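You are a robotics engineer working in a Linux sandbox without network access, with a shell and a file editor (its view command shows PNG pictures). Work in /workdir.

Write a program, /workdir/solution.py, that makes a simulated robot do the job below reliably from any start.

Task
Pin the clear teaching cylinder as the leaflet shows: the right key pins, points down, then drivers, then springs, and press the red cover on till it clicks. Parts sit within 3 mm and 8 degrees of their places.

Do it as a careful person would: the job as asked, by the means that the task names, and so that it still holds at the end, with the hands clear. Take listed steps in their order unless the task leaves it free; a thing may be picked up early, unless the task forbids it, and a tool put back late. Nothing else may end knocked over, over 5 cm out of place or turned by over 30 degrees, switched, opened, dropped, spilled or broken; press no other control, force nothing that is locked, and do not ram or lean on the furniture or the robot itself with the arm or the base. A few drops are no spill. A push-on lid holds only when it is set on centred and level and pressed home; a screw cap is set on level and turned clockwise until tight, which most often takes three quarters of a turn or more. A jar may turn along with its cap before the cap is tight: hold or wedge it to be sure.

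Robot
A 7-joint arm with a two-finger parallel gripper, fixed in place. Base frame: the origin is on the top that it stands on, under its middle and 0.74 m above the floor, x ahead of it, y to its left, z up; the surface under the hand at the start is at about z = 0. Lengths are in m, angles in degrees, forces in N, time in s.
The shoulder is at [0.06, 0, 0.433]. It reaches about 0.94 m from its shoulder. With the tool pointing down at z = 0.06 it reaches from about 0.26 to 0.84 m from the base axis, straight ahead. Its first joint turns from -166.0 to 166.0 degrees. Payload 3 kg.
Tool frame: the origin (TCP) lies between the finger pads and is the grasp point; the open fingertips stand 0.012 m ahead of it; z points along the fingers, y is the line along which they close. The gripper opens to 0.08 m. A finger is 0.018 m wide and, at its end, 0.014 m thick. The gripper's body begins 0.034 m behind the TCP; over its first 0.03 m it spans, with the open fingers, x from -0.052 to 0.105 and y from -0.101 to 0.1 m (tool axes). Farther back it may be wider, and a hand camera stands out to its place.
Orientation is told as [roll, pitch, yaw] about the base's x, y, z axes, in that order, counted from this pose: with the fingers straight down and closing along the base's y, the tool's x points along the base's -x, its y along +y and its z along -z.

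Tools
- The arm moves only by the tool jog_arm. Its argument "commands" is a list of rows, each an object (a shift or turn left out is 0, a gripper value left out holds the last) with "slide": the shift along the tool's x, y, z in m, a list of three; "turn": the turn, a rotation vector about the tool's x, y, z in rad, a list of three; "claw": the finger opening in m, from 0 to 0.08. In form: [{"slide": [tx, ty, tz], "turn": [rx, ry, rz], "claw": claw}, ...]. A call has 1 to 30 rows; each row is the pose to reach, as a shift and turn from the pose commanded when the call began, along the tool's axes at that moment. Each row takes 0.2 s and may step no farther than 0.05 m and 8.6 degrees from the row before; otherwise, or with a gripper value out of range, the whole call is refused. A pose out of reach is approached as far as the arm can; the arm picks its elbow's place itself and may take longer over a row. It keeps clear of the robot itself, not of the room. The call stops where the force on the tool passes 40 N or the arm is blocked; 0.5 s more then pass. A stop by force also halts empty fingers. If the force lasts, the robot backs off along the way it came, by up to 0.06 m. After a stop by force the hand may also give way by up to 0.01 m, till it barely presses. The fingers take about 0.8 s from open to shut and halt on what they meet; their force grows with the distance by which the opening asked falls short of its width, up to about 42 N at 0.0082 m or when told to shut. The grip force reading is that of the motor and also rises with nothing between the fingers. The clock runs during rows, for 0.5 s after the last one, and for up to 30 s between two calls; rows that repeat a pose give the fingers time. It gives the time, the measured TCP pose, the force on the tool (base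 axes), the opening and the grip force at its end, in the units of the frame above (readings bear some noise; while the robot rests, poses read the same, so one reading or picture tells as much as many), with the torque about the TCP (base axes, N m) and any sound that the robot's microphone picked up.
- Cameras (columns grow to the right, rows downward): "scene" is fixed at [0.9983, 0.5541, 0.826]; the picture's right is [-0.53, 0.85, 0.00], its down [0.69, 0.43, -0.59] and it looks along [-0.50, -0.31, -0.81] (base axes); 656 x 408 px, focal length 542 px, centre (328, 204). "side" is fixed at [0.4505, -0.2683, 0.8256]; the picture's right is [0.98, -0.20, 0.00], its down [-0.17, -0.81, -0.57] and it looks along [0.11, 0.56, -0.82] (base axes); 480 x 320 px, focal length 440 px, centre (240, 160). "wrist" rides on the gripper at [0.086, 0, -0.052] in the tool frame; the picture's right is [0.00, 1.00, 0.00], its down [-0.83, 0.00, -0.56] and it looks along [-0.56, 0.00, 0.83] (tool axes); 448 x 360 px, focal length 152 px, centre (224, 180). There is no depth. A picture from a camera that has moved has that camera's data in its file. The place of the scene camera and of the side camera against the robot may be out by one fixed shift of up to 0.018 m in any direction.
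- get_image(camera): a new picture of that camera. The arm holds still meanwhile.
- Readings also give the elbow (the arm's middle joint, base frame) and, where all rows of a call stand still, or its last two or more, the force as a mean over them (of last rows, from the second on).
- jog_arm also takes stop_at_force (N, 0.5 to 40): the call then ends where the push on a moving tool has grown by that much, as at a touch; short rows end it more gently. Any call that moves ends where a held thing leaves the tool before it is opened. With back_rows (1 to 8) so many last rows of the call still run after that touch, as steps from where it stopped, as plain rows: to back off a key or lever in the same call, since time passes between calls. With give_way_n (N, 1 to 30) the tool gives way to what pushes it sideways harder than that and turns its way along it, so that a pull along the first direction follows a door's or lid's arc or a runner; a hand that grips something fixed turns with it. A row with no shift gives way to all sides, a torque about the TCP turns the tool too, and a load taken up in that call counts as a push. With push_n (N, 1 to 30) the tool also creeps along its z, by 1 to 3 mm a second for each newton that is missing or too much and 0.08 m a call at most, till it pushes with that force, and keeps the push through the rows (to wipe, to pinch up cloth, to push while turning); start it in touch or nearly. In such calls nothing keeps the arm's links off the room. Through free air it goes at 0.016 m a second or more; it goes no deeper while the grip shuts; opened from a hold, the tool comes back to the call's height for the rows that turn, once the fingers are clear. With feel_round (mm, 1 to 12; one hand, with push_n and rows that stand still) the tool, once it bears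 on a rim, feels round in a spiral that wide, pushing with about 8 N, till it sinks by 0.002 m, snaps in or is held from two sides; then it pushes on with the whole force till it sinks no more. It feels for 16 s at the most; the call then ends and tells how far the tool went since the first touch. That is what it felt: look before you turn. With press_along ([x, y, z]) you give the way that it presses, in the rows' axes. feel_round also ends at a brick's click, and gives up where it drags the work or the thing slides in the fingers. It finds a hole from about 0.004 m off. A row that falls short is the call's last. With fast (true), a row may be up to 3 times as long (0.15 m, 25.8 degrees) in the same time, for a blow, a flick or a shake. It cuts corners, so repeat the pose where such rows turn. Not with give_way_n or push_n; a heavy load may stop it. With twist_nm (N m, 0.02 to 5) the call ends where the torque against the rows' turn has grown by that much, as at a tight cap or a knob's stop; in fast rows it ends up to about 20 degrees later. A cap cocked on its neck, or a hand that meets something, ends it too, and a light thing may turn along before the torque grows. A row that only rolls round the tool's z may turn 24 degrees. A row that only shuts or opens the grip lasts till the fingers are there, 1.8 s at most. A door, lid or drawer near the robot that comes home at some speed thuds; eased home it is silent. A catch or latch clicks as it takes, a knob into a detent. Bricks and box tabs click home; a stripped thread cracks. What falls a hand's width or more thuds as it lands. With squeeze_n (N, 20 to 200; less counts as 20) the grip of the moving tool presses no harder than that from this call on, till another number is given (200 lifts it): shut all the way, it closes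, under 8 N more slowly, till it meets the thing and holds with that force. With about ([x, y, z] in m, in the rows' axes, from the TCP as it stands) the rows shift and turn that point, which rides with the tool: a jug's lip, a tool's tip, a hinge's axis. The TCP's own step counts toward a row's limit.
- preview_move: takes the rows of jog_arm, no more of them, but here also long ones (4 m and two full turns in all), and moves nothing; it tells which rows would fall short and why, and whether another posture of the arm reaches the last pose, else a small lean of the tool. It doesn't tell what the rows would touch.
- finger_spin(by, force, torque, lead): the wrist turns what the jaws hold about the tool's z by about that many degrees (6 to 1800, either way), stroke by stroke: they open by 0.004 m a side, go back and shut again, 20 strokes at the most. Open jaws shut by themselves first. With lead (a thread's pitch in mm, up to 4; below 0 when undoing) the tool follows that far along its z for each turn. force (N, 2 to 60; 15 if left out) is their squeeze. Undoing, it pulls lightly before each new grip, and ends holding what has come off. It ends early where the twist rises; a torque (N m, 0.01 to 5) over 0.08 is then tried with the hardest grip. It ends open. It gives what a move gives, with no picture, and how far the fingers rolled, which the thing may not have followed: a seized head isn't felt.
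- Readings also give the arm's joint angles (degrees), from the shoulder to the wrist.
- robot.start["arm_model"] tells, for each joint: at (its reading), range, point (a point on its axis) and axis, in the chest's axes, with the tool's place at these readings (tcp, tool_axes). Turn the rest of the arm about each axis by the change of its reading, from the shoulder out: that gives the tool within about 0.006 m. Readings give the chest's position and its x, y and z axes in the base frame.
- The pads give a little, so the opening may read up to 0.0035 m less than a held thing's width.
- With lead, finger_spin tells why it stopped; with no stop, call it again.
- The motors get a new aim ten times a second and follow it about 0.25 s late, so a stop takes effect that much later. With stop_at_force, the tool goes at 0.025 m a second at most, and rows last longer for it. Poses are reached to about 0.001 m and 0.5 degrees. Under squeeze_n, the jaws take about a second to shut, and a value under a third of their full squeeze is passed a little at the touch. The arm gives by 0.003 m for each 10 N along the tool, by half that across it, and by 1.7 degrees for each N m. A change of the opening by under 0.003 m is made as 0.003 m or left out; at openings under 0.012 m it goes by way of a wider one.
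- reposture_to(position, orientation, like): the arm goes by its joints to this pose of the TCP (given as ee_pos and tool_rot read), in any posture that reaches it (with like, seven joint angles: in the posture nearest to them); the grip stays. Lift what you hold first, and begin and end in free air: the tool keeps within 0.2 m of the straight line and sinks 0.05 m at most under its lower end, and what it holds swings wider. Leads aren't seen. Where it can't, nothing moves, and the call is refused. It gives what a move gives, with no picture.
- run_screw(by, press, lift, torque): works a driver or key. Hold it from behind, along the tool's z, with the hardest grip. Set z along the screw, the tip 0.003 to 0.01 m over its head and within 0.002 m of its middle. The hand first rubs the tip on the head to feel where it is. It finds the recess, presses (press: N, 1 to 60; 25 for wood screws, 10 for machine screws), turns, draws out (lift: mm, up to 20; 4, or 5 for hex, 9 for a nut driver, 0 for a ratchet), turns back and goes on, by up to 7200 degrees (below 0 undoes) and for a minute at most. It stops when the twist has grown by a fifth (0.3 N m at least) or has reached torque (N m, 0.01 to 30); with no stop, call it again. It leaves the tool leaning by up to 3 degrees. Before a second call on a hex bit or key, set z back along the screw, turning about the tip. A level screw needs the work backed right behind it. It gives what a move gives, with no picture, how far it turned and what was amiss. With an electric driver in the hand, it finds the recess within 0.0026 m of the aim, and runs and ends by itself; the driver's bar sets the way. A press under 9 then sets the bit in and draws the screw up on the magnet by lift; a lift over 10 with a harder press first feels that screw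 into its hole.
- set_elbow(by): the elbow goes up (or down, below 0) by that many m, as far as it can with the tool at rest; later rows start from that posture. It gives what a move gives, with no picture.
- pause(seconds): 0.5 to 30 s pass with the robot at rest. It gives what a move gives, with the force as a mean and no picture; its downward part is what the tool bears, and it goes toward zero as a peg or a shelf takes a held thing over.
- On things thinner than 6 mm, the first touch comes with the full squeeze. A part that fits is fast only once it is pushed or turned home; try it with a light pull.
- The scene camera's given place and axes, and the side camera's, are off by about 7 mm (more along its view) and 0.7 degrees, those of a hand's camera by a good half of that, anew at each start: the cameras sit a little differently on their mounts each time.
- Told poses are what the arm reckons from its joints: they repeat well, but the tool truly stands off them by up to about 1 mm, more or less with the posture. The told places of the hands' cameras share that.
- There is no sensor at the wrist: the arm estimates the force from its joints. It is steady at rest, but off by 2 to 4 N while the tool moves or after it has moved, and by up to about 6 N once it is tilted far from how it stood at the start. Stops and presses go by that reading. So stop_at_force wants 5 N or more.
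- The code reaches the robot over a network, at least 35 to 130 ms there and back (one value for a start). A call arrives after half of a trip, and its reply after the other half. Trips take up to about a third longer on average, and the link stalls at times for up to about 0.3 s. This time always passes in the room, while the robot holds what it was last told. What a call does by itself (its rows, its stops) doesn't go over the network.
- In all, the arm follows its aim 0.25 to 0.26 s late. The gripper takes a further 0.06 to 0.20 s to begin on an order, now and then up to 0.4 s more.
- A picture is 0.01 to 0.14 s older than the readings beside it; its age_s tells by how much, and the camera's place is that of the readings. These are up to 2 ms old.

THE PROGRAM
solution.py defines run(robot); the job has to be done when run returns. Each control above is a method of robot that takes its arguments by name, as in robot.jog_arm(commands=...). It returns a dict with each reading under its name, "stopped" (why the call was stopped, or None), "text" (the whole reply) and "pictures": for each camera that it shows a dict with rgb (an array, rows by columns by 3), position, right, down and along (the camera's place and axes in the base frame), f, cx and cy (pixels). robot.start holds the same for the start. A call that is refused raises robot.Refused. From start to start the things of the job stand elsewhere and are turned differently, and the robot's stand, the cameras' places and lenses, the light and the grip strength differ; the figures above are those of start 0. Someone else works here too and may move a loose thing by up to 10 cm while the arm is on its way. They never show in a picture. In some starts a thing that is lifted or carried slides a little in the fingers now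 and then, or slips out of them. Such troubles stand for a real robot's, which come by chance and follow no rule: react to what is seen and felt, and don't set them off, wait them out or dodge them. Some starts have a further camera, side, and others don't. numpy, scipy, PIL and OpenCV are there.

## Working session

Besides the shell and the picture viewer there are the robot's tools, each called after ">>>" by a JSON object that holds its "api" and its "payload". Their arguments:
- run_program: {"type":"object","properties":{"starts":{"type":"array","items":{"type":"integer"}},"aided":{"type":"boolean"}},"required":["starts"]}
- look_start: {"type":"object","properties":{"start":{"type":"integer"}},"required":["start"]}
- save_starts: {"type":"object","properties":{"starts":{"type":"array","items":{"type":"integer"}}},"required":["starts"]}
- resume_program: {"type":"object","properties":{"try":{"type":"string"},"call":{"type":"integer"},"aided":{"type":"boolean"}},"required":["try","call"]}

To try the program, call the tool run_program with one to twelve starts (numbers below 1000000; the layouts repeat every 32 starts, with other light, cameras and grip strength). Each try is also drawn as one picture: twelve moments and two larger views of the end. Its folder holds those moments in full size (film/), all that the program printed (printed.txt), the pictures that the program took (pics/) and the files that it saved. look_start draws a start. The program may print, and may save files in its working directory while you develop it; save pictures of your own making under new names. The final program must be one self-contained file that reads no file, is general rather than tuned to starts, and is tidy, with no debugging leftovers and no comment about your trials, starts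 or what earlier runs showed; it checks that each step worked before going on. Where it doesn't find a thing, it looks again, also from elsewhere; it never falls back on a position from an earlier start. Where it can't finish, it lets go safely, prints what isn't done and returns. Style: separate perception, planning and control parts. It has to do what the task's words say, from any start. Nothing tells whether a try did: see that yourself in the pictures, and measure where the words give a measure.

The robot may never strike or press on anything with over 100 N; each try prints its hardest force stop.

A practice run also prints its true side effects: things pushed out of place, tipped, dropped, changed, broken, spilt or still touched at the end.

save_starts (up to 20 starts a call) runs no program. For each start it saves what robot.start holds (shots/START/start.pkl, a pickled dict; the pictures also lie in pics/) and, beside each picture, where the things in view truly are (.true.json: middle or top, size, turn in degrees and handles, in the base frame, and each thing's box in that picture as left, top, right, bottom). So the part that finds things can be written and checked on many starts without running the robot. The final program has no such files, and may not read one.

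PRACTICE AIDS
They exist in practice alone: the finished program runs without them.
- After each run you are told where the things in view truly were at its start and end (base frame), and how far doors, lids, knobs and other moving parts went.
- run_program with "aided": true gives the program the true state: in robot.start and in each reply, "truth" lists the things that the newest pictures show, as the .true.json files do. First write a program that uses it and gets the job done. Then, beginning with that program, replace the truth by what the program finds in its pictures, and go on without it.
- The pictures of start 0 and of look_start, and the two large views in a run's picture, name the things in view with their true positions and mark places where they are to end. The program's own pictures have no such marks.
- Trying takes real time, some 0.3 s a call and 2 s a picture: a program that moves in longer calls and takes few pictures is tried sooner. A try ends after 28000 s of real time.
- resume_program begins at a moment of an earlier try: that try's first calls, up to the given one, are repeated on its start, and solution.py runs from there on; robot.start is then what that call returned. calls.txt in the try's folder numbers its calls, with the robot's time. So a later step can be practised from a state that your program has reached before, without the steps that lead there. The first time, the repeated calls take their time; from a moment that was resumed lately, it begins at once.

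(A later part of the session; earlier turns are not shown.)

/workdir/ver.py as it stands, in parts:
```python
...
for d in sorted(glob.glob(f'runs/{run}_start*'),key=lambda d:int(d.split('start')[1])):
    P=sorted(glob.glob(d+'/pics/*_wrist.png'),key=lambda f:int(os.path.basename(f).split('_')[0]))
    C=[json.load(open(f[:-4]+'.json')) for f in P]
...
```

```bash
cd /workdir; cat src/q_job.py
```

```text
class GaveUp(Exception):
    """The job can't go on; the text says why."""


class Job:
    """The steps of the leaflet, each checked and, if need be, tried again."""

    def __init__(self, robot):
        self.arm = Arm(robot)
        self.bench = None
        self.steps = [(kind, n % 5) for n, kind in enumerate(KEY_PINS + ("driver",) * 5 + ("spring",) * 5)]
        self.tours = itertools.cycle(TOURS)
        self.taken_from = None  # the grasp of what is in the fingers
        self.load = SMALL_LOAD  # points on the fingers and on what they hold
        self.home = None        # where the part of the present step was first taken from

    def planner(self, without=None):
        return Planner(self.arm.kinematics, self.bench, without)

    def rise(self):
        return self.arm.move(*way_up(self.arm.pose))

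    def travel(self, goal, claw=None):
        """Go up, across and down to a pose.  False if the arm didn't get there."""
        way = self.planner().route(self.arm.pose, goal, self.load)
        if way is None or (self.arm.pose.p[2] < TRAVEL_Z - 0.005 and not self.rise()):
            return False
        self.arm.straighten()
        if not self.arm.move(*way[1:], claw=claw):
            return False
        self.arm.straighten()
        return goal.p[2] > TRAVEL_Z - 0.001 or self.arm.move(goal)

    def hover(self, pose, gap):
        """Go to just above a grasp.  If that fails, the grasp is avoided from now on."""
        if self.travel(above(pose), claw=gap):
            return True
        self.bench.failed_poses.append(pose)
        return False

    # ---- Finding things ----

    def find_cylinder(self):
        """Find the cylinder from the room, then calibrate the hand camera on it."""
        arm = self.arm
        arm.move(arm.pose.at_height(max(0.31, arm.pose.p[2])))
        room = [View(arm.robot.start["pictures"]["scene"])]
        for _ in range(3):
            arm.untangle()
            places = [found for view in room
                      for found in search_cylinder(view, view.on_level(view.centre, 0.05), 0.4, 2)]
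            for _, place in sorted(places, key=lambda found: -found[0])[:2]:
                shots = self.circle_cylinder(place, room)
                if shots:
                    return shots
            drawn_back = Pose(0.35 * heading(arm.kinematics.bearing(arm.pose.p)) + 0.45 * UP, arm.pose.yaw)
            arm.move(arm.kinematics.unwound(drawn_back))
            room = arm.look_from_room()
        raise GaveUp("the cylinder was not found")

    def circle_cylinder(self, place, room):
        """Pictures of the cylinder from four sides; None if it isn't at that place."""
        arm, bearing = self.arm, self.arm.kinematics.bearing(place.at([0, 0, 0]))
        if not arm.move(arm.kinematics.unwound(Pose(place.at([0, 0, 0.30]), bearing))):
            return None
        overview = arm.shoot()
        score, place = search_cylinder(hand_view(*overview, arm.mount), [place.x, place.y], 0.12)[0]
        if score < 0.15:
            return None
        shots = []
        for swing in np.radians([-90, 0, 90, 180]):
            arm.move(arm.kinematics.unwound(Pose(place.at([0, 0, 0.20]), bearing + swing)))
            arm.straighten()
            shots.append(arm.shoot())
        fit = calibrate(shots, place)
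        if fit is None:
            arm.move(arm.pose.at_height(0.31))
            return None
        arm.mount, place = fit
        views = [hand_view(*shot, arm.mount) for shot in shots + [overview]]
        self.bench = Bench(place, find_leaflet(views + room[:1], [place.x, place.y]))
        return shots

    def tour(self):
        """Pictures from all over the table."""
        poses = self.planner().lookouts(*next(self.tours))
        return [self.arm.shoot() for pose in poses if self.travel(pose, claw=0.08)]

    def survey(self, shots):
        """Bring the bench up to date from pictures taken all over it."""
        bench = self.bench
        centre, bench.cover = [bench.cylinder.x, bench.cylinder.y], None
        views = [hide_fixtures(hand_view(*shot, self.arm.mount), bench) for shot in shots]
        if not views:
            raise GaveUp("the arm can't get to where it sees the table")
        bench.trays, bench.strips = find_holders(views, bench)
        bench.cover = locate_cover(views, bench, centre, 0.48)
        parts = find_parts([hide_fixtures(view, bench) for view in views], bench, centre, 0.46)
        name_brass(parts, bench, self.wanted("yellow") > 0)
        springs = rank_springs(parts, bench)
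        count = max(self.wanted("spring"), sum(spring.score > SURE_SPRING for spring in springs))
        bench.parts = [part for part in parts if part.kind != "spring"] + springs[:count]
        bench.guesses = springs[count:count + 10]

    def prepare(self):
        shots = self.find_cylinder() + self.tour()
        fit = calibrate(shots, self.bench.cylinder)
        if fit:
            self.arm.mount, self.bench.cylinder = fit
        self.survey(shots)

    def check_cylinder(self, view):
        """Bring the cylinder's place up to date from a view of its top."""
        cylinder = self.bench.cylinder
        if (view.origin - cylinder.at([0, 0, TOP_Z]))[2] < 0.05:
            return
        fit = fit_cylinder(view, cylinder, 0.008)
        if fit is None:
            fit = fit_cylinder(view, search_cylinder(view, [cylinder.x, cylinder.y], 0.12)[0][1], 0.004)
        if fit:
            self.bench.cylinder = min((fit[0], fit[0].reversed()), key=lambda p: abs(wrap(p.yaw - cylinder.yaw)))

    # ---- Pins and springs ----

    def wanted(self, kind):
        """How many parts of a kind are still to go in."""
        return sum(step[0] == kind for step in self.steps)

    def candidates(self, kind):
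        """The listed parts of a kind, the likeliest first, and no more than are wanted."""
        parts = sorted((part for part in self.bench.parts if part.kind == kind), key=lambda part: -part.score)
        return parts[:self.wanted(kind)]

    def is_ready(self, part):
        """Whether a part can go in as it is.  A key pin that fell may stand on its flat end."""
        if part.stands:
            return part.kind not in KEY_PINS or self.home is None or np.linalg.norm(part.centre - self.home) < 0.004
        return part.lies and not part.is_doubtful

    def choose(self, kind, index):
        """The grasp of a part of that kind, and the part as it is listed; None if there is none."""
        guesses = self.bench.guesses if kind == "spring" else []
        for parts in [self.candidates(kind)] + [[guess] for guess in guesses]:
            grasps = ((self.planner(part).grasp(part, index), part) for part in parts if self.is_ready(part))
            pinches = ((self.planner(part).pinch(part), part) for part in parts)
            rolls = ((self.planner(part).roll(part), part) for part in parts)
            for option, part in itertools.chain(grasps, pinches, rolls):
                if option:
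                    return option, part
        return None

    def approach(self, option, listed):
        """Look at a part from above and from near its grasp.  The grasp made exact, or None."""
        planner, part, views = self.planner(listed), option.part, []
        overhead = planner.viewpoint(part.centre + above(option.pose).p - option.pose.p, option.pose.yaw, 0.16)
        if overhead and self.travel(overhead, claw=option.gap):
            views.append(self.arm.look())
        if not self.hover(option.pose, option.gap):
            return None
        if planner.in_sight(option.pose, part) or not views:
            views.append(self.arm.look())
        seen = refit_part(views, part, self.bench)
        self.bench.forget(listed)
        if seen is None:
            return None
        exact = option.following(seen)
        is_as_planned = abs(seen.axis @ part.axis) > 0.95 if option.is_pinch else (
            seen.axis @ part.axis > 0.98 and self.is_ready(seen))
        if (not is_as_planned or np.linalg.norm(seen.centre - part.centre) > 0.004
                or planner.finger_room(exact.pose, exact.gap) < 0.0):
            self.bench.parts.append(seen)
            return None
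        return exact

    def holds(self, width):
        return -0.0035 < self.arm.gap - width < 0.0015

    def lift(self):
        """Draw what is held out of its place, and up.  False if it was lost."""
        return self.arm.move(self.arm.pose.moved(LIFT * UP), *way_up(self.arm.pose))

    def release(self, gap):
        self.arm.grip(gap)
        self.taken_from, self.load = None, SMALL_LOAD
        self.rise()

    def take(self, option):
        """Shut the fingers on a part.  The part in the tool's frame, or None."""
        arm = self.arm
        self.taken_from = option
        if not arm.lower(option.pose, force=8, step=0.004) and arm.pose.p[2] > option.pose.p[2] + 0.002:
            self.bench.failed_poses.append(option.pose)
            return None
        arm.grip(0.0, squeeze_n=25 if option.part.stands else 35)
        if not (arm.gap > RADIUS if option.is_pinch else self.holds(2 * RADIUS)):
            return None
        if self.home is None:
            self.home = option.part.centre
        return arm.pose.gripping(option.part, arm.gap)

    def lay_down(self, held):
        """Lay a held part on the open table, where it can be seen and taken well."""
        plan = self.planner().lay_down(held, self.arm.pose)
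        if plan and self.travel(above(plan[0])):
            self.arm.lower(plan[0], force=6, step=0.003)
            self.release(self.arm.gap + 0.008)
            self.bench.parts.append(plan[1])
            return True
        return False

    def fetch(self, kind, index):
        """Lift a part so that it can go into a chamber.  The part in the tool's frame, or None."""
        for _ in range(16):
            choice = self.choose(kind, index)
            if choice is None:
                return None
            option = self.approach(*choice)
            if option is None:
                continue
            if option.stroke:
                self.arm.stroke(option.pose, option.pose.moved(option.stroke * option.pose.axes[:, 1]))
                return None
            held = self.take(option)
            if held is None and self.arm.gap < RADIUS:  # nothing was there
                self.let_go()
            elif held is None or not self.lift():
                return None
            elif not option.is_pinch:
                return held
            elif not self.lay_down(held):
                return None
        return None

    def insert(self, held, index):
        """Carry a held part to a chamber and let it in.  False if it didn't get there."""
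        arm = self.arm
        mouth = self.planner().over_chamber(index, held, arm.pose)
        if mouth is None or not self.travel(mouth.at_height(TRAVEL_Z)):
            return False
        for attempt in range(4):
            self.check_cylinder(arm.look())
            if not self.holds(2 * RADIUS):
                return False
            mouth = mouth.placing(held.foot, self.bench.cylinder.at(chamber(index)))
            inside = mouth.at_height(TOP_Z + tips_below(mouth.pitch) + 0.0015)
            arm.lower(mouth.moved(0.003 * UP), force=7, step=0.004)
            if not arm.lower(inside) and self.holds(2 * RADIUS):
                arm.feel_round(4 + attempt, 6)
            miss = arm.pose.p - inside.p
            if miss[2] < 0.002 and np.hypot(*miss[:2]) < 0.009 and self.holds(2 * RADIUS):
                self.release(0.021)
                return True
            self.rise()
        return False

    def is_in(self, kind, index):
        """Whether a part is seen in its chamber, from where the hand is or else from the front."""
        for attempt in range(2):
            front = attempt and self.planner().over_chamber(index, Part(kind, 0.01 * UP, -UP), self.arm.pose)
            if not attempt or (front and self.travel(front.at_height(TRAVEL_Z - 0.02), claw=0.03)):
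                view = self.arm.look()
                self.check_cylinder(view)
                if shows_in_chamber(view, kind, index, self.bench.cylinder):
                    return True
        return False

    def let_go(self):
        """Put what is in the fingers back where it came from, and lift the hand."""
        arm, option = self.arm, self.taken_from
        if option is None:
            self.rise()
            return
        arm.follow([arm.pose])  # fingers that have just lost their hold are still shutting
        if arm.gap > 0.008 and arm.pose.p[2] > option.pose.p[2] + 0.003:
            if self.travel(above(option.pose)):
                arm.lower(option.pose, step=0.003)
        self.release(max(option.gap, arm.gap + 0.006))

    def clear_top(self, kind):
        """Feel along the cylinder's top for a part that came to rest there.  True if there was one."""
        arm, cylinder = self.arm, self.bench.cylinder
        for index in range(5):
            pose = self.planner().fingertips_at(cylinder.at(chamber(index, TOP_Z + 0.002)))
            if not (arm.move(pose, claw=0.07, stop_at_force=10) if index else self.travel(pose, claw=0.07)):
                break
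            arm.grip(0.0, squeeze_n=25)
            if arm.gap > RADIUS:
                part = Part(kind, cylinder.at(chamber(index, TOP_Z + RADIUS)), cylinder.axes[:, 0], score=1.0)
                held = arm.pose.gripping(part, arm.gap)
                if self.lift():
                    self.lay_down(held)
                return True
            arm.grip(0.07)
        return False

    def all_on_table(self, kind):
        """Whether as many parts of a kind are in sight as are still to go in."""
        sure = [part for part in self.candidates(kind) if kind != "spring" or part.score > SURE_SPRING]
        return len(sure) == self.wanted(kind)

    def fill(self, kind, index):
        """Get one part into a chamber."""
        self.home, self.bench.guesses = None, []  # guesses are worth a try only after a fresh survey
        for _ in range(10):
            held = self.fetch(kind, index)
            let_in = held and self.insert(held, index)
            if let_in and self.is_in(kind, index):
                return
            self.let_go()
            self.survey(self.tour())
            if self.home is not None and not self.all_on_table(kind):
                if self.is_in(kind, index) or (not self.clear_top(kind) and let_in):
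                    return
        raise GaveUp(f"no {kind} could be put into chamber {index + 1}")

    # ---- The cover ----

    def find_cover(self):
        """Look for the cover on the cylinder, else all over the table."""
        cylinder = self.bench.cylinder
        seat = Solid(cylinder.at([0, 0, COVER_SEAT_Z]), cylinder.axes)
        if self.travel(self.planner().fingertips_at(seat.centre).at_height(0.20), claw=0.08):
            view = self.arm.look()
            guess = refit_cover(view, seat) or search_cover([view], seat.centre, 0.16, TOP_Z - 0.003)
            self.bench.cover = guess and refit_cover(view, guess)
        if self.bench.cover is None:
            self.survey(self.tour())

    def approach_cover(self, pose, gap):
        """Look at the cover from above a pose that was planned for it.  The pose made exact, or None."""
        planned = self.bench.cover
        if not self.hover(pose, gap):
            return None
        seen = self.bench.cover = refit_cover(self.arm.look(), planned)
        if seen is None or np.abs(seen.at(COVER_CORNERS) - planned.at(COVER_CORNERS)).max() > 0.006:
            return None
        swing = Rotation.from_matrix(seen.axes @ planned.axes.T).as_rotvec()[2]
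        return replace(pose, p=seen.centre + turn("z", swing) @ (pose.p - planned.centre), yaw=pose.yaw + swing)

    def drag_cover(self, start, end):
        """Draw the cover over the table with the fingertips, to where it can be taken."""
        arm, touch = self.arm, self.approach_cover(start, 0.0)
        if touch:
            arm.stroke(touch, end.moved(touch.p - start.p))
            self.bench.cover = locate_cover([arm.look()], self.bench, arm.pose.p, 0.12)

    def take_cover(self, option):
        """Pick the cover up.  Its place in the tool's frame, or None."""
        arm, pose = self.arm, self.approach_cover(option.pose, option.gap)
        if pose is None:
            return None
        cover, self.bench.cover = self.bench.cover, None
        arm.lower(pose, force=8, step=0.004)
        arm.grip(0.0, squeeze_n=200)
        held = arm.pose.relative(cover)
        self.taken_from, self.load = replace(option, pose=pose), cover_load(held)
        is_held = self.holds(extent(cover, pose.axes[:, 1])) if is_level(cover) else arm.gap > 0.012
        return held if is_held and self.lift() else None

    def see_held_cover(self, held, view):
        """The cover in the tool's frame, as a view shows it."""
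        seen = fit_in_hand(view, self.arm.pose.carrying(held), self.arm.pose)
        return self.arm.pose.relative(seen) if seen else held

    def set_cover_down(self, held, place):
        """Carry the held cover to a place on the table and let go of it there."""
        arm, planner, width = self.arm, self.planner(), self.arm.gap
        if self.travel(above(planner.bringing(squared(held, ACROSS), place))) and self.holds(width):
            pose = planner.bringing(squared(self.see_held_cover(held, arm.look()), ACROSS), place)
            arm.lower(pose.moved(0.006 * UP), force=8, step=0.004)
            arm.lower(pose.moved(-0.001 * UP), force=6, step=0.001)
            self.release(width + 0.015)
            self.bench.cover = place

    def seat_cover(self, held):
        """Carry the held cover to the cylinder, slip it over the top and let go of it there."""
        arm, width = self.arm, self.arm.gap
        for attempt in range(6):
            seat, aside = self.planner().over_top(held, arm.pose), -0.055 * self.bench.cylinder.axes[:, 1]
            if seat is None or not self.travel(seat.moved(aside).at_height(TRAVEL_Z)):
                return
            view = arm.look()
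            held = self.see_held_cover(held, view)
            view.hide(arm.pose.carrying(held).at(COVER_CORNERS * [1.02, 1.1, 1.2]))
            self.check_cylinder(view)
            seat = self.planner().over_top(held, arm.pose)
            if seat is None or not self.holds(width) or not arm.move(seat.at_height(TRAVEL_Z)):
                return
            arm.lower(seat.moved(0.011 * UP), force=8, step=0.004)
            arm.lower(seat, force=6, step=0.001)
            for feel in (False, True):
                if feel:
                    arm.feel_round(3 + attempt, 8)
                if not self.holds(width):
                    return
                held = self.see_held_cover(held, arm.look())
                if arm.has_clicked or is_down(arm.pose.carrying(held), self.bench.cylinder):
                    self.release(0.046)
                    return

    def press_cover(self):
        """Press on the seated cover, harder each time, till it clicks."""
        arm = self.arm
        for along, forces in ((0.0, (15, 25, 33, 40)), (-0.035, (25, 35)), (0.035, (25, 35))):
            rest = self.planner().fingertips_at(self.bench.cover.at([along, 0, COVER_SIZE[2] / 2]))
            if arm.has_clicked or not self.travel(rest.moved(0.008 * UP), claw=0.0):
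                break
            for force in forces:
                arm.lower(rest.moved(-0.016 * UP), force=force, step=0.001)
                arm.move(rest.moved(0.004 * UP))
                if arm.has_clicked:
                    break
        self.bench.cover = None

    def move_cover(self, may_drag):
        """Take the cover to the cylinder; or turn it if it isn't face up; or draw it nearer if it is hard to take."""
        cover = self.bench.cover
        planner = self.planner(cover)
        if is_face_up(cover):
            grasp, place = planner.cover_grasp(cover), None
        else:
            grasp, place = planner.cover_turn(cover) or planner.cover_shift(cover) or (None, None)
        needs_drag = not grasp or (may_drag and not place)
        stroke = needs_drag and not stands_on_end(cover) and planner.cover_drag(cover, grasp)
        if stroke:
            self.drag_cover(*stroke)
        elif grasp:
            held = self.take_cover(grasp)
            if held and place:
                self.set_cover_down(held, place)
            elif held:
                self.seat_cover(held)
        else:
            self.bench.cover = None
        self.let_go()

    def put_cover_on(self):
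        """Do what the cover's place calls for, till it has clicked and is seen to be on."""
        self.arm.has_clicked, presses = False, 0
        for attempt in range(30):
            cover, cylinder = self.bench.cover, self.bench.cylinder
            if cover is None:
                self.find_cover()
            elif self.arm.has_clicked and cover.centre[2] > TOP_Z - 0.01:
                return
            elif not is_down(cover, cylinder):
                self.arm.has_clicked = False
                self.move_cover(may_drag=attempt < 5 and cover.centre[2] < BOARD_Z)
            elif presses < 2:
                presses += 1
                self.press_cover()
            else:
                raise GaveUp("the cover is on but did not click")
        raise GaveUp("the cover could not be put on")

    def work(self):
        self.prepare()
        while self.steps:
            self.fill(*self.steps[0])
            del self.steps[0]
        self.put_cover_on()

    def stand_clear(self):
        self.let_go()
        self.arm.move(self.arm.pose.at_height(max(0.25, self.arm.pose.p[2])))


def run(robot):
    job = Job(robot)
    try:
        job.work()
        print("Done: the key pins, drivers and springs are in, and the cover has clicked.")
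    except (GaveUp, robot.Refused) as reason:
        left = [f"{kind} in chamber {index + 1}" for kind, index in job.steps] + ["the cover"]
        print(f"Stopped: {reason}. Not done: {', '.join(left)}.")
    finally:
        job.stand_clear()
```

```bash
cd /workdir; cat src/n_plan.py; cat src/e_cover.py
```

```text
def obstacles_on(bench, without=None):
    """All that the arm may meet, but for the one thing that it goes for."""
    boxes, cylinder = Obstacles(), bench.cylinder
    boxes.add([0.5, 0, -0.1], np.eye(3), [4, 4, 0.2])
    for low, high in np.array(STAND + (POST,)):
        boxes.add((low + high) / 2, np.eye(3), high - low)
    boxes.add_block(cylinder, OUTLINE + 0.002, TOP_Z)
    boxes.add_bar(cylinder.at(BARREL_CENTRE), cylinder.axes, BARREL_LENGTH, BARREL_RADIUS)
    boxes.add_bar(cylinder.at(BOW_CENTRE), turn("z", cylinder.yaw + np.pi / 2), 0.010, BOW_RADIUS + 0.001)
    for place, size in bench.boards:
        boxes.add_block(place, size, BOARD_Z)
    back = cylinder.local(leaflet_corners(bench.leaflet))[:, 1].max() + 0.03 if bench.leaflet else 0.38
    boxes.add(cylinder.at([0, back + 0.5, 0]), cylinder.axes, [4, 1, 4])  # the wall behind the leaflet
    if bench.leaflet:
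        axes = bench.leaflet.axes @ turn("x", -LEAFLET_LEAN)
        middle = leaflet_corners(bench.leaflet).mean(0) + 0.06 * axes[:, 1]
        boxes.add(middle, axes, [LEAFLET_SIZE[0] + 0.01, 0.124, LEAFLET_SIZE[1] + 0.01])
    if bench.cover and bench.cover is not without:
        boxes.add(bench.cover.centre, bench.cover.axes, COVER_SIZE + [0.002, 0.002, 0])
    for part in bench.parts:
        if part is not without:
            boxes.add_bar(part.centre, part.axes[:, ::-1], part.length, RADIUS)
    return boxes


def tips_below(pitch):
    """How far the fingers' lowest corner lies under the TCP."""
    return FINGER_REACH * np.cos(pitch) + FINGER_HALF_WIDTH * abs(np.sin(pitch))


def is_under_slab(pose):
    """Whether the stand's slab overhangs the fingertips, or what they hold."""
    (low, high), tips = np.array(STAND[0]), pose.at(SMALL_LOAD[SMALL_LOAD[:, 2] > 0])
    return pose.p[2] < low[2] and ((tips > low - 0.012) & (tips < high + 0.012))[:, :2].all(1).any()


def above(pose):
    """Where the hand waits before it goes to a pose: over it, or else low and drawn back from under the slab."""
    lengths = (0.01, 0.02, 0.03, 0.04) if is_under_slab(pose) else ()
    drawn_back = (pose.moved(LIFT * UP + length * heading(pose.yaw)) for length in lengths)
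    return next(itertools.filterfalse(is_under_slab, drawn_back), pose.moved(APPROACH * UP))


def way_up(pose):
    """The stops between a pose and free air."""
    if is_under_slab(pose):
        return [pose.moved(LIFT * UP), above(pose), above(pose).at_height(TRAVEL_Z)]
    return [pose.at_height(max(TRAVEL_Z, pose.p[2]))]


def poses_along(stops):
    """Poses close enough together to test a way by."""
    return [pose for start, end in zip(stops, stops[1:]) for pose in start.towards(end, 0.03, np.radians(15))]


def quarter_turned(pitch):
    return pitch - np.sign(pitch) * np.pi / 2


def lowest_corner(pose):
    return np.array([-np.sign(pose.pitch) * FINGER_HALF_WIDTH, 0.0, FINGER_REACH])


@dataclass
class Option:
    """A pose to work in, with the fingers' opening on the way there."""
    pose: Pose
    gap: float
    cost: float
    part: Part = None
    is_pinch: bool = False  # good for moving the part, not for putting it in
    stroke: float = 0.0     # if the part is to be rolled aside: how far the fingertips go, along the tool's y

    def following(self, part):
        """The same grasp for the part as it is seen now, a little off the place planned for."""
        before, after = (np.arctan2(p.axis[1], p.axis[0]) for p in (self.part, part))
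        swing = wrap(after - before, np.pi) if part.lies else 0.0
        place = part.centre + turn("z", swing) @ (self.pose.p - self.part.centre)
        return replace(self, pose=replace(self.pose, p=place, yaw=self.pose.yaw + swing), part=part)


class Planner:
    """Chooses poses and ways that the arm can reach without touching anything."""

    def __init__(self, kinematics, bench, without=None):
        self.kinematics, self.bench = kinematics, bench
        self.obstacles = obstacles_on(bench, without)

    def body_room(self, pose):
        return self.obstacles.clearance(pose.at(HAND_BODY))

    def finger_room(self, pose, gap):
        return self.obstacles.clearance(pose.at(finger_points(gap)))

    def has_room(self, joints):
        """Whether there is such a posture, with the forearm clear."""
        if joints is None:
            return False
        centres, radii = self.kinematics.links(joints)
        return bool((self.obstacles.distances(centres) > radii).all())

    def reaches(self, pose, spare=0.1):
        return self.has_room(self.kinematics.solve(pose, spare))

    def twist(self, pose):
        """How far the arm twists on its way down to a pose; endless if it can't get there."""
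        top = pose.at_height(max(TRAVEL_Z, pose.p[2]))
        plain = joints = self.kinematics.solve(top)
        for below in top.towards(pose, 0.02, 1.0):
            joints = self.kinematics.solve(below, start=joints) if self.has_room(joints) else None
        return np.linalg.norm((joints - plain)[::2]) if self.has_room(joints) else np.inf

    def is_free(self, pose):
        return self.body_room(pose) > 0.015 and self.finger_room(pose, 0.08) > 0.02 and self.reaches(pose)

    def in_sight(self, pose, part):
        """Whether nothing stands between the camera and a part, just before it is taken."""
        camera = above(pose).at(CAMERA_PLACE)
        ray = part.centre + np.linspace(0.15, 1, 12)[:, None] * (camera - part.centre)
        return self.obstacles.distances(ray).min() > 0.006

    def viewpoint(self, point, yaw, height):
        """A free pose with the camera straight above a point, near a yaw and a height; or None."""
        choices = sorted(itertools.product((0, 0.03, 0.06, 0.10), np.radians(np.arange(-150, 181, 30))),
                         key=lambda choice: 15 * choice[0] + abs(choice[1]))
        poses = (self.kinematics.unwound(Pose(UP, yaw + swing).placing(CAMERA_PLACE, point).at_height(height + rise))
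                 for rise, swing in choices)
        return next((pose for pose in poses if self.is_free(pose)), None)

    def lookouts(self, spread, twist):
        """Poses for a tour round the cylinder; the last two look back toward the arm's stand."""
        cylinder, bearing, sights = self.bench.cylinder, self.kinematics.bearing, []
        for angle in np.radians(np.arange(0, 360, 45)) + twist:
            point = cylinder.at([0.22 * spread * np.cos(angle), 0.13 * spread * np.sin(angle) - 0.045, 0])
            sights.append((point - 0.03 * heading(bearing(point) + twist), bearing(point) + twist))
        for side in (-1, 1):
            point = cylinder.at([0.2 * np.sign(cylinder.local(np.zeros(3))[0]), 0.06 * side - 0.05, 0])
            sights.append((point, bearing(point) + np.pi + 0.3 * side))
        return filter(None, (self.viewpoint(point, yaw, 0.20) for point, yaw in sights))

    def drawbacks(self, option):
        """What adds to an option's cost, in turn: failed attempts, tight room, a hidden part, a twisted arm."""
        pose = option.pose
        failures = sum(map(pose.is_like, self.bench.failed_poses))
        yield 3.0 * failures if failures < 2 else np.inf
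        fingers = self.finger_room(pose, option.gap)
        yield 3 * max(0.0, 1 - fingers / 0.0028) ** 2 if fingers > 0.0008 else np.inf
        body, way = self.body_room(pose), poses_along([pose] + way_up(pose))
        if body > 0.002:
            body = min(body, *map(self.body_room, way))
        yield 4 * max(0.0, 1 - body / 0.018) ** 2 if body > 0.002 else np.inf
        yield 0.0 if all(self.finger_room(passing, option.gap) > 0.0008 for passing in way) else np.inf
        yield 0.0 if option.part is None or self.in_sight(pose, option.part) else 2.0
        twist = self.twist(pose)
        yield 4 * max(0.0, twist - 0.25) ** 2 if twist < 0.8 else np.inf

    def cheapest(self, options, count=1):
        """The best of the options that are in reach from above."""
        rated = []
        for option in sorted(options, key=lambda o: o.cost):
            limit = rated[-1].cost if len(rated) == count else np.inf
            if option.cost >= limit:
                break
            for cost in itertools.accumulate(self.drawbacks(option), initial=option.cost):
                if cost >= limit:
                    break
            else:
                rated = sorted(rated + [replace(option, cost=cost)], key=lambda o: o.cost)[:count]
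        return rated

    def option(self, pose, gap, cost, part=None):
        """A pose as an option, dearer where the last joint is far from the middle of its range."""
        pose = self.kinematics.unwound(pose)
        wound = (self.kinematics.bearing(pose.p) - pose.yaw + 0.5) / np.pi
        return Option(pose, gap, cost + 0.2 * wound ** 2, part)

    def best(self, options):
        return next(iter(self.cheapest(options)), None)

    def standing_grasps(self, part):
        """Ways to take an upright part by its upper end."""
        lowest = max(part.head[2] - 0.014, part.foot[2] + 0.0095)
        options = []
        for yaw, pitch, gap, rise in itertools.product(
                np.radians(np.arange(0, 360, 7.5)), np.radians([0, -7, 7, -15, 15, -25, 25, 35, 45, 52]),
                (0.028, 0.021), (0.0, 0.004)):
            pose = Pose(part.centre, yaw, pitch).placing([0, 0, 0.004], part.centre)
            options.append(self.option(pose.at_height(lowest + rise + tips_below(pitch)), gap,
                                       2.5 * abs(pitch) + 100 * (0.028 - gap) + 100 * rise, part))
        return options

    def lying_grasps(self, part):
        """Ways to take a lying part at a slant, so that a quarter turn of the hand stands it up."""
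        ends = [part] if part.kind in KEY_PINS else [part, part.reversed()]
        options = []
        for end, pitch, gap, stick_out in itertools.product(
                ends, np.radians([45, 37, 30, 22, -15, -22, -28]), (0.028, 0.021), (0.007, 0.005)):
            toward_head = np.arctan2(end.axis[1], end.axis[0])
            upright = quarter_turned(pitch)
            stick_out += (end.length - LENGTH["driver"]) / 2
            point = end.foot + (tips_below(upright) + stick_out) * end.axis
            height = part.centre[2] - RADIUS + 0.002 + tips_below(pitch)
            pose = Pose(point, toward_head + (0.0 if pitch > 0 else np.pi), pitch).at_height(height)
            options.append(self.option(pose, gap, abs(upright) + 100 * (0.028 - gap) - 50 * stick_out, end))
        return options

    def grasp(self, part, index):
        """The best way to take a part from which it can go into a chamber; None if there is none."""
        options, count = (self.standing_grasps(part), 3) if part.stands else (self.lying_grasps(part), 12)
        for option in self.cheapest(options, count):
            mouth = self.over_chamber(index, option.pose.gripping(option.part, 2 * RADIUS), option.pose)
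            if mouth and self.route(option.pose, mouth):
                return option
        return None

    def pinch(self, part):
        """The best way to get hold of a part at all, from any side; None if there is none."""
        options, top = [], part.centre[2] + part.half_height
        point = part.centre + (part.length / 2 - RADIUS) * part.axis[2] * part.axis
        for yaw, pitch in itertools.product(np.radians(np.arange(0, 360, 7.5)),
                                            np.radians([0, -8, 8, -16, 16, -24, 24, -33, 33, 39, 43, 47, 52])):
            pose = Pose(UP, np.arctan2(part.axis[1], part.axis[0]) + yaw, pitch)
            pose = pose.placing([-FINGER_HALF_WIDTH * np.sin(2 * pitch), 0, FINGER_REACH], point)
            skew = np.arcsin(min(abs(part.axis @ pose.axes[:, 1]), 1.0))  # it turns square as the fingers shut
            width = 2 * RADIUS * np.cos(skew) + part.length * np.sin(skew)
            for offset, play, depth in grid((0, -0.005, 0.005), (0.016, 0.010, 0.005), (0.012, 0.010, 0.008)):
                cost = abs(pitch) + 2 * np.sin(2 * skew) + 40 * width + 150 * abs(offset) - 100 * play - 400 * depth
                shifted = pose.moved(offset * heading(pose.yaw)).at_height(top - depth + tips_below(pitch))
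                options.append(self.option(shifted, width + play, cost, part))
        best = self.best(options)
        return best and replace(best, is_pinch=True)

    def roll(self, part):
        """The best way to roll a part that is hemmed in aside, under the shut fingertips; None if there is none."""
        options, core = [], np.linspace(part.foot, part.head, 5)
        for end, pitch, way in itertools.product((part, part.reversed()) if part.lies else (),
                                                 np.radians([0, -10, 10, -20, 20, 30, 40]), (-1, 1)):
            pose = Pose(UP, np.arctan2(end.axis[1], end.axis[0]), pitch)
            shift = way * ROLL * pose.axes[:, 1]  # the part sets out under the fingertips' front and falls back
            pose = pose.placing(lowest_corner(pose), part.centre + (RADIUS + 0.002) * UP - shift / 2)
            room = self.obstacles.distances(np.r_[core + shift / 2, core + shift]).min()
            option = self.option(pose, 0.0, abs(pitch) - 300 * room, part)
            if (room > RADIUS - 0.002 and self.is_off_edge(core + shift)
                    and self.can_stroke(option.pose, option.pose.moved(2 * shift))):
                options.append(replace(option, is_pinch=True, stroke=2 * way * ROLL))
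        return self.best(options)

    def can_stroke(self, start, end):
        return all(self.body_room(pose) > 0.004 and self.finger_room(pose, 0.0) > 0.001 and self.reaches(pose)
                   for pose in start.towards(end, 0.025, np.radians(15))[::-1])

    def is_off_edge(self, points):
        return self.bench.cylinder.local(points)[:, 1].min() > TABLE_EDGE_Y + 0.04

    def open_spots(self, near, radius):
        """Points over the table with the most room round them, the better the nearer to a pose."""
        spots = self.bench.cylinder.at(grid(np.arange(-0.3, 0.31, 0.03), np.arange(-0.18, 0.07, 0.03), [0.04]))
        room = np.min([self.obstacles.distances(spots + side) for side in radius * CIRCLE[::3]], 0)
        return spots[np.argsort(0.02 * np.linalg.norm(spots - near.p, axis=1) - room)]

    def lay_down(self, held, near):
        """The pose that lays a held part down in the open, and the part as it will lie; or None."""
        pitch = min(np.radians(np.arange(-30, 51, 5)),
                    key=lambda pitch: abs(Pose(UP, 0.0, pitch).axes[2] @ held.axis) + 0.3 * abs(pitch))
        points = np.r_[held.solid.at(held.corners()), finger_points(0.05)]
        cost, plan = np.inf, None
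        for spot, swing in itertools.product(self.open_spots(near, 0.035)[:20], SWINGS):
            pose = self.kinematics.unwound(Pose(UP, near.yaw + swing, pitch).placing(held.centre, spot))
            pose = pose.moved((0.0005 - pose.at(points)[:, 2].min()) * UP)
            if self.body_room(pose) > 0.003 and self.reaches(pose) and self.route(near, pose):
                axis = unit(pose.axes @ held.axis * [1, 1, 0])
                part = replace(held, centre=np.r_[spot[:2], RADIUS], axis=axis, is_doubtful=False)
                grasp = self.grasp(part, 2)
                if (grasp.cost if grasp else 99) < cost:
                    cost, plan = grasp.cost if grasp else 99, (pose, part)
                if cost < 0.8:
                    break
        return plan

    def cover_grasp(self, cover):
        """How to take the lying cover by its long sides; None if there is no way."""
        options, width, top = [], np.abs(cover.flat.axes[:, 1] @ cover.axes) @ COVER_SIZE, extent(cover, UP) / 2
        for side, along, pitch, (play, depth) in itertools.product(
                (0, np.pi), (0, -0.012, 0.012, -0.035, 0.035), np.radians([0, -10, 10, -20, 20, 30]),
                ((0.015, 0.012), (0.007, 0.012), (0.011, 0.009))):
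            point = cover.at([along, 0, 0])
            pose = Pose(UP, cover.flat.yaw + side, pitch).placing([0, 0, 0.008], point)
            cost = 40 * abs(along) + 2 * abs(pitch) + 3 * pitch ** 2 + 40 * (0.015 - play) + 300 * (0.012 - depth)
            options.append(self.option(pose.at_height(point[2] + top - depth + tips_below(pitch)), width + play, cost))
        return self.best(options)

    def turning_grasps(self, cover):
        """Ways to take the cover by an end, at a slant, for a quarter turn of the hand.

        That turn stands a lying cover on its end, and lays a standing one face up.
        """
        stands, options = stands_on_end(cover), []
        top, ends = (cover.axes[:, 2], [UP]) if stands else (UP, [cover.axes[:, 0], -cover.axes[:, 0]])
        for end, slant in itertools.product(ends, np.radians([45, 37, 30, -22, -28])):
            point = cover.centre + (COVER_SIZE[0] / 2 - 0.016) * end
            point += (extent(cover, top) / 2 - 0.014 + tips_below(slant)) * top
            lean, pitch = (top, quarter_turned(slant)) if stands else (end, slant)
            pose = Pose(point, np.arctan2(lean[1], lean[0]) + np.pi * (pitch < 0), pitch)
            options.append(self.option(pose, extent(cover, pose.axes[:, 1]) + 0.015, abs(slant - np.pi / 4) / 2))
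        return options

    def cover_places(self, cover, grasp, pitch):
        """Places to set the cover down with the hand at that pitch, the best for the next grasp first."""
        held = squared(grasp.pose.relative(cover), ACROSS)
        turned, options, rated = settled(replace(grasp.pose, pitch=pitch).carrying(held)), [], []
        for spot, swing in itertools.product(self.open_spots(grasp.pose, 0.05)[:40], SWINGS):
            place = Solid(np.r_[spot[:2], turned.centre[2]], turn("z", swing) @ turned.axes)
            footprint = place.at(COVER_SURFACE) * [1, 1, 0]
            if (self.obstacles.clearance(np.r_[footprint + 0.015 * UP, footprint + 0.08 * UP]) > 0.012
                    and self.is_off_edge(footprint)):
                pose = self.bringing(held, place)
                cost = 0.1 * abs(pose.yaw - grasp.pose.yaw) + 0.5 * np.linalg.norm(pose.p - grasp.pose.p)
                options.append(self.option(pose, grasp.gap, cost))
        for option in self.cheapest(options, 40):
            place = option.pose.carrying(held)
            after = self.cover_grasp(place) if is_face_up(place) else self.best(self.turning_grasps(place))
            if after:
                rated.append(replace(option, cost=option.cost + 2 * after.cost))
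        return (option.pose.carrying(held) for option in sorted(rated, key=lambda option: option.cost)
                if self.route(grasp.pose, option.pose, cover_load(held)))

    def cover_turn(self, cover):
        """A grasp, and the place where a quarter turn of the hand sets the cover down; or None."""
        grasps = self.cheapest(self.turning_grasps(cover), 4) if is_level(cover) else []
        return next(((grasp, place) for grasp in grasps
                     for place in self.cover_places(cover, grasp, quarter_turned(grasp.pose.pitch))), None)

    def cover_shift(self, cover):
        """A grasp of the lying cover, and a level place where it can be turned, if it needs that; or None."""
        grasp = None if stands_on_end(cover) else self.cover_grasp(cover)
        places = itertools.islice(self.cover_places(cover, grasp, grasp.pose.pitch), 8) if grasp else []
        return next(((grasp, place) for place in places if is_face_up(place) or self.cover_turn(place)), None)

    def cover_touches(self, cover):
        """Poses with a corner of the shut fingers on the cover's top."""
        outward, options = self.kinematics.bearing(cover.centre), []
        for swing, lean, way, along, across in itertools.product(
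                np.radians(np.arange(-175, 176, 25)), np.radians([10, 16, 20, 24, 28, 35, 43, 52]), (-1, 1),
                (0, -0.008, 0.008, -0.024, 0.024, -0.05, 0.05), (0, -0.009, 0.009)):
            pose = Pose(UP, outward + swing + np.pi * (way > 0), way * lean)
            pose = pose.placing(lowest_corner(pose), cover.at([along, across, COVER_SIZE[2] / 2]))
            options.append(self.option(pose, 0.0, 30 * abs(along) + 15 * abs(across) + abs(swing) + lean))
        return [option.pose for option in self.cheapest(options, 10)]

    def stroke(self, touches, cover, shift, swing):
        """The first and the last pose of a free stroke that shifts and turns the cover; or None."""
        for touch, share in itertools.product(touches, (0.1, 0.5, 1.0, 2.0)):  # the hand ends as upright as it can
            corner = lowest_corner(touch)
            point = cover.centre + shift + turn("z", swing) @ (touch.at(corner) - cover.centre)
            end = Pose(UP, touch.yaw + swing, share * touch.pitch).placing(corner, point)
            if self.can_stroke(touch, end):
                return touch, end
        return None

    def cover_drag(self, cover, grasp):
        """A stroke after which the cover has a better grasp, or at least lies nearer; or None."""
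        if grasp and grasp.cost < HANDY:
            return None
        to_beat, cover = grasp.cost - 0.3 if grasp else 20.0, Solid(cover.centre, cover.flat.axes)
        outward, touches = heading(self.kinematics.bearing(cover.centre)), self.cover_touches(cover)
        top, best = box_surface([-1, -1, 0.4] * COVER_SIZE / 2, COVER_SIZE / 2, 0.006), None
        for length, swing, way in sorted(DRAGS, key=lambda drag: 3 * drag[0] + 0.3 * abs(drag[1])):
            shift, effort = length * heading(self.bench.cylinder.yaw + way), 3 * length + 0.3 * abs(swing)
            if effort > to_beat or (best and to_beat < HANDY):
                break
            places = [Solid(cover.centre + share * shift, turn("z", share * swing) @ cover.axes)
                      for share in (0.25, 0.5, 0.75, 1.0)]
            if (all(self.obstacles.clearance(place.at(top)) > 0.004 for place in places)
                    and self.is_off_edge(places[-1].at(top))):
                stroke = self.stroke(touches, cover, shift, swing / TWIST_SHARE)
                after = stroke and self.cover_grasp(places[-1])
                cost = after.cost + effort if after else 20 + shift @ outward + 0.1 * effort
                if stroke and cost < to_beat:
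                    to_beat, best = cost, stroke
        return best

    def bringing(self, held, place):
        """The pose that has a held solid (in the tool's frame) at a place."""
        roll, pitch, yaw = Rotation.from_matrix(place.axes @ held.axes.T @ FINGERS_DOWN).as_euler("xyz")
        return self.kinematics.unwound(Pose(UP, yaw, pitch, roll).placing(held.centre, place.centre))

    def over_top(self, held, near):
        """The pose that has the held cover seated on the cylinder; or None."""
        cylinder = self.bench.cylinder
        poses = [self.bringing(held, Solid(cylinder.at([0, 0, COVER_SEAT_Z]), place.axes))
                 for place in (cylinder, cylinder.reversed())]
        return min(filter(self.reaches, poses), key=lambda pose: abs(pose.yaw - near.yaw), default=None)

    def fingertips_at(self, point):
        """The upright pose with the fingertips at a point, closing across the row of chambers."""
        poses = (Pose(point + FINGER_REACH * UP, self.bench.cylinder.yaw + side) for side in (0, np.pi))
        return min((self.option(pose, 0.0, 0.0) for pose in poses), key=lambda option: option.cost).pose

    def over_chamber(self, index, held, near):
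        """The pose that stands a held part (in the tool's frame) upright on a chamber's mouth."""
        cylinder, options = self.bench.cylinder, []
        pitch = np.arctan2(held.axis[0], -held.axis[2])
        for side, swing in itertools.product((-1, 1), np.radians([0, -20, 20, -40, 40, -60, 60])):
            pose = Pose(UP, cylinder.yaw + side * np.pi / 2 + swing, pitch)
            option = self.option(pose.placing(held.foot, cylinder.at(chamber(index))), 0.024, abs(swing))
            options.append(replace(option, cost=option.cost + 0.1 * abs(option.pose.yaw - near.yaw)))
        best = self.best(options)
        return best and best.pose

    def route(self, start, goal, load=SMALL_LOAD):
        """Poses to pass in free air, from above one pose to above another; None if no way is found."""
        start, goal = way_up(start)[-1], goal.at_height(max(TRAVEL_Z, goal.p[2]))
        halfway = Pose((start.p + goal.p) / 2, (start.yaw + goal.yaw) / 2, (start.pitch + goal.pitch) / 2)
        detours = [[], [halfway.moved(0.05 * heading(self.kinematics.bearing(halfway.p)))]]
        for height in (0.23, 0.30):
            up, down = start.at_height(max(height, start.p[2])), goal.at_height(max(height, goal.p[2]))
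            central = replace(halfway, p=self.bench.cylinder.at([0, -0.04, height]))
            detours += [[up, down], [central], [replace(start, p=central.p), replace(goal, p=central.p)]]
        for detour in detours:
            stops = [start] + detour + [goal]
            if all(self.obstacles.clearance(pose.at(np.r_[HAND_BODY, load])) > 0.008 and self.reaches(pose, -0.1)
                   for pose in poses_along(stops)[:-1]):
                return stops
        return None


# ---- The cover ----------------------------------------------------------------

# By about how much the cover may be off a guess: along its axes, then about them.
ANYHOW = np.array([0.010, 0.010, 0.005, 0.15, 0.05, 0.10])


def leeway_against(cover, normal, slide, spin):
    """The same for a cover that bears on a flat face, on which it may only slide and spin."""
    bearing = np.abs(normal @ cover.axes).round()
    return np.r_[slide * (1 - 0.9 * bearing), spin * (0.1 + 0.9 * bearing)]


def redness(rgb, full):
    """From 0 for the picture's usual colour to 1 where red stands out by the share `full`."""
    share = (rgb[..., 0] - rgb[..., 1]) / (rgb[..., 0] + rgb[..., 1] + 10)
    return np.clip((share - np.median(share[rgb[..., 0] > 0])) / full, 0, 1)


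def search_cover(views, centre, half, floor=0.0):
    """Roughly, the cover in a patch, lying flat or on its side at about a height; None if it isn't there."""
    chart, found = Chart(centre, half, 0.003), []
    for roll, size in ((0.0, COVER_SIZE), (-np.pi / 2, COVER_SIZE[[0, 2, 1]])):
        red = redness(mosaic(views, chart, floor + size[2])[0], 0.25)
        score, place = find_boards(chart, red, size[:2], 1)[0]
        found.append((score, rolled(Solid(place.at((floor + size[2] / 2) * UP), place.axes), roll)))
    score, cover = max(found, key=lambda pair: pair[0])
    return cover if score > 0.3 else None


def fit_cover(views, guess, leeway):
    """The cover near a guess; None if it isn't there."""
    coarse = [100 * redness(view.rgb, 0.14) for view in views]
    fine = [view.rgb[..., 0] - view.rgb[..., 1:].mean(2) for view in views]
    stages = (coarse, 14, 4.0), (coarse, 6, 1.5), (fine, 2, 0.6), (fine, 1.5, 0.3)
    cover, misses = fit_outline(views, stages, guess, COVER_CORNERS, leeway)
    return cover if (misses < 0.8).mean() > 0.7 else None


def fit_on_table(views, guess):
    """The cover on the bare table: as guessed, or else rolled on to its next side."""
    covers = (fit_cover(views, cover, leeway_against(cover, UP, 0.010, 0.10))
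              for cover in (guess, settled(rolled(guess, np.pi / 2))))
    return next(filter(None, covers), None)


def locate_cover(views, bench, centre, half):
    """The cover in a patch, on the table or on a board; None if it isn't there."""
    cover = search_cover(views, centre, half)
    if cover is None:
        return None
    footprint = cover.flat.at(grid(np.linspace(-0.06, 0.06, 5), [-0.016, 0.016], [0]))
    if any(place.covers(point, size) for point in footprint for place, size in bench.boards):
        cover = search_cover(views, cover.centre, 0.1, BOARD_Z) or cover
    return fit_on_table(nearest_views(views, cover.centre, 3), cover) or cover


def fit_in_hand(view, guess, pose):
    """The held cover, as it may have slid or tipped in the fingers."""
    return (fit_cover([view], guess, leeway_against(guess, pose.axes[:, 1], 0.003, 0.04))
            or fit_cover([view], guess, ANYHOW))


def hollowness(view, cover, side):
    """How much one of the cover's broad faces darkens or brightens just inside its rim."""
    rim, normals = rectangle_rim(COVER_SIZE, 0.003, 0.008)
    face = side * COVER_SIZE[2] / 2 * UP
    wall, inside = (cover.at(face + rim - share * COVER_WALL * normals) for share in (0.6, 1.5))
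    steps = np.log((view.sample(view.rgb, wall)[:, 0] + 5) / (view.sample(view.rgb, inside)[:, 0] + 5))
    return np.median(np.r_[np.abs(steps[view.sees(wall) & view.sees(inside)]), 0.0])


def refit_cover(view, guess):
    """The cover where it has been put down or has fallen, with its closed face told from its hollow."""
    is_on_table = guess.centre[2] < extent(guess, UP) / 2 + 0.002
    cover = (is_on_table and fit_on_table([view], guess)) or fit_cover([view], guess, ANYHOW)
    if cover is None or stands_on_end(cover):
        return cover
    facing = unit(view.origin - cover.centre) @ cover.axes[:, 2]
    if abs(facing) > 0.4 and (hollowness(view, cover, np.sign(facing)) > 0.12) == (facing > 0):
        return rolled(cover, np.pi)
    return cover
```

```bash
cd /workdir; ls runs/056_start218/pics/*_wrist.png | sed 's/.*\///; s/_wrist.png//' | tr '\n' ' '; echo; sed -n 365,440p runs/056_start218/calls.txt | cut -c1-170; cat body_u.py; cat build.sh; cat mont.py
```

```text
000 004 008 011 015 019 024 027 029 032 037 039 042 044 048 053 057 061 067 073 080 085 091 098 103 107 114 121 125 129 135 142 146 151 157 163 169 173 179 184 189 193 200 205 208 214 218 228 231 233 236 238 241 244 246 249 254 258 262 266 273 278 282 287 293 298 303 307 312 319 323 327 333 339 342 347 353 359 362 366 373 380 384 388 393 399 405 408 413 419 425 435 439 441 443 445 447 449 451 453 458 461 467 470 472 474 476 478 481 483 485 489 493 498 501 503 505 507 509 511 513 515 517 519 523 528 531 533 535 538 541 543 545 547 550 554 559 562 565 567 569 571 573 575 577 579 584 587 593 596 598 600 602 604 607 609 611 615 619 624 627 629 631 633 635 637 639 641 643 646 650 655 658 660 662 665 668 670 672 674 677 681 688 691 694 696 698 700 702 704 706 708 713 717 722 725 727 729 731 733 736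 738 740 744 748 752 756 758 760 762 764 766 768 770 772 774 778 782 785 787 790 793 796 798 800 802 805 809 813 816 819 821 823 825 827 829 831 833 839 842 847 850 852 854 856 858 861 863 865 870 874 879 882 884 886 888 890 892 894 896 898 900 904 
365 598.5 s jog_arm
366 599.8 s jog_arm
367 599.9 s get_image
368 602.9 s jog_arm
369 603.8 s jog_arm
370 605.8 s jog_arm
371 607.2 s jog_arm
372 607.2 s get_image
373 609.6 s jog_arm
374 613.0 s jog_arm
375 614.0 s jog_arm
376 615.0 s jog_arm
377 615.0 s get_image
378 618.6 s jog_arm
379 619.8 s reposture_to
380 622.8 s jog_arm
381 623.9 s reposture_to
382 625.6 s jog_arm
383 625.6 s get_image
384 628.6 s jog_arm
385 630.1 s jog_arm
386 632.1 s jog_arm
387 633.6 s jog_arm
388 634.4 s jog_arm
389 635.5 s jog_arm
390 636.5 s jog_arm
391 638.8 s jog_arm
392 640.1 s reposture_to
393 640.2 s get_image
394 644.2 s jog_arm
395 645.4 s reposture_to
396 645.4 s get_image
397 646.9 s jog_arm
398 647.0 s get_image
399 648.2 s jog_arm
400 648.2 s get_image
401 649.6 s jog_arm
402 649.6 s get_image
403 651.2 s jog_arm
404 651.3 s get_image
405 652.7 s jog_arm
406 652.7 s get_image
407 653.9 s jog_arm
408 653.9 s get_image
409 655.3 s jog_arm
410 655.4 s get_image
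411 658.8 s jog_arm
412 659.9 s reposture_to
413 662.1 s jog_arm
414 663.2 s reposture_to
415 663.3 s get_image
416 667.2 s jog_arm
417 668.8 s jog_arm
418 668.9 s get_image
419 694.0 s jog_arm
420 695.1 s reposture_to
421 696.0 s reposture_to
422 697.4 s jog_arm
423 697.5 s get_image
424 698.9 s jog_arm
425 700.9 s jog_arm
426 701.0 s get_image
427 704.6 s jog_arm
428 704.6 s get_image
429 706.4 s jog_arm
430 706.4 s get_image
431 708.0 s jog_arm
432 708.1 s get_image
433 709.9 s jog_arm
434 709.9 s get_image
435 712.5 s jog_arm
436 713.9 s reposture_to
437 714.0 s get_image
438 715.6 s jog_arm
439 715.6 s get_image
440 717.6 s jog_arm
def main(robot):
    robot.start['pictures']['scene']=robot.get_image(camera='scene')['pictures']['scene']
    job=Job(robot);job.steps=[]
    job.prepare()
    if DROP:
        for i in range(4):
            c=job.bench.cover;P=job.planner(c);g=P.cover_grasp(c);d=P.cover_drag(c,g)
            if d and i<2: job.drag_cover(*d);job.let_go();continue
            h=job.take_cover(g)
            if h: break
            job.let_go()
        seat=job.planner().over_top(h,job.arm.pose)
        p=seat.moved(job.bench.cylinder.axes@DROP[:3]).at_height(TRAVEL_Z);p.yaw+=np.radians(DROP[3]);p=p.at_height(.075) if LOW else p
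        job.travel(p);job.arm.grip(.045);job.rise();job.taken_from=None;job.load=SMALL_LOAD;job.bench.cover=None;say('NOW')
    job.put_cover_on();job.stand_clear();print('done')
def run(robot): dev_run(robot,main)
DROP=None
LOW=False
#!/bin/bash
cd /workdir; cat src/*.py > v/clean.py
if [ "$1" = clean ]; then cp v/clean.py solution.py; else cat v/clean.py devlog.py devtrace.py ${1:-body.py} > solution.py; fi
python3 -m py_compile solution.py
import sys
from PIL import Image, ImageDraw
def mont(files,dst,cols,s=1.0,labels=None):
    ims=[Image.open(f).convert('RGB') if isinstance(f,str) else Image.fromarray(f) for f in files]
    ims=[i.resize((int(i.width*s),int(i.height*s)),Image.LANCZOS) for i in ims]
    w=max(i.width for i in ims);h=max(i.height for i in ims)
    rows=(len(ims)+cols-1)//cols
    M=Image.new('RGB',(w*cols,h*rows))
    for k,i in enumerate(ims):
        M.paste(i,((k%cols)*w,(k//cols)*h))
        l=labels[k] if labels else (files[k] if isinstance(files[k],str) else str(k))
        ImageDraw.Draw(M).text(((k%cols)*w+3,(k//cols)*h+3),str(l)[-44:],fill=(255,255,0))
    M.save(dst)
if __name__=='__main__':
    mont(sys.argv[4:],sys.argv[1],int(sys.argv[2]),float(sys.argv[3]))
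```

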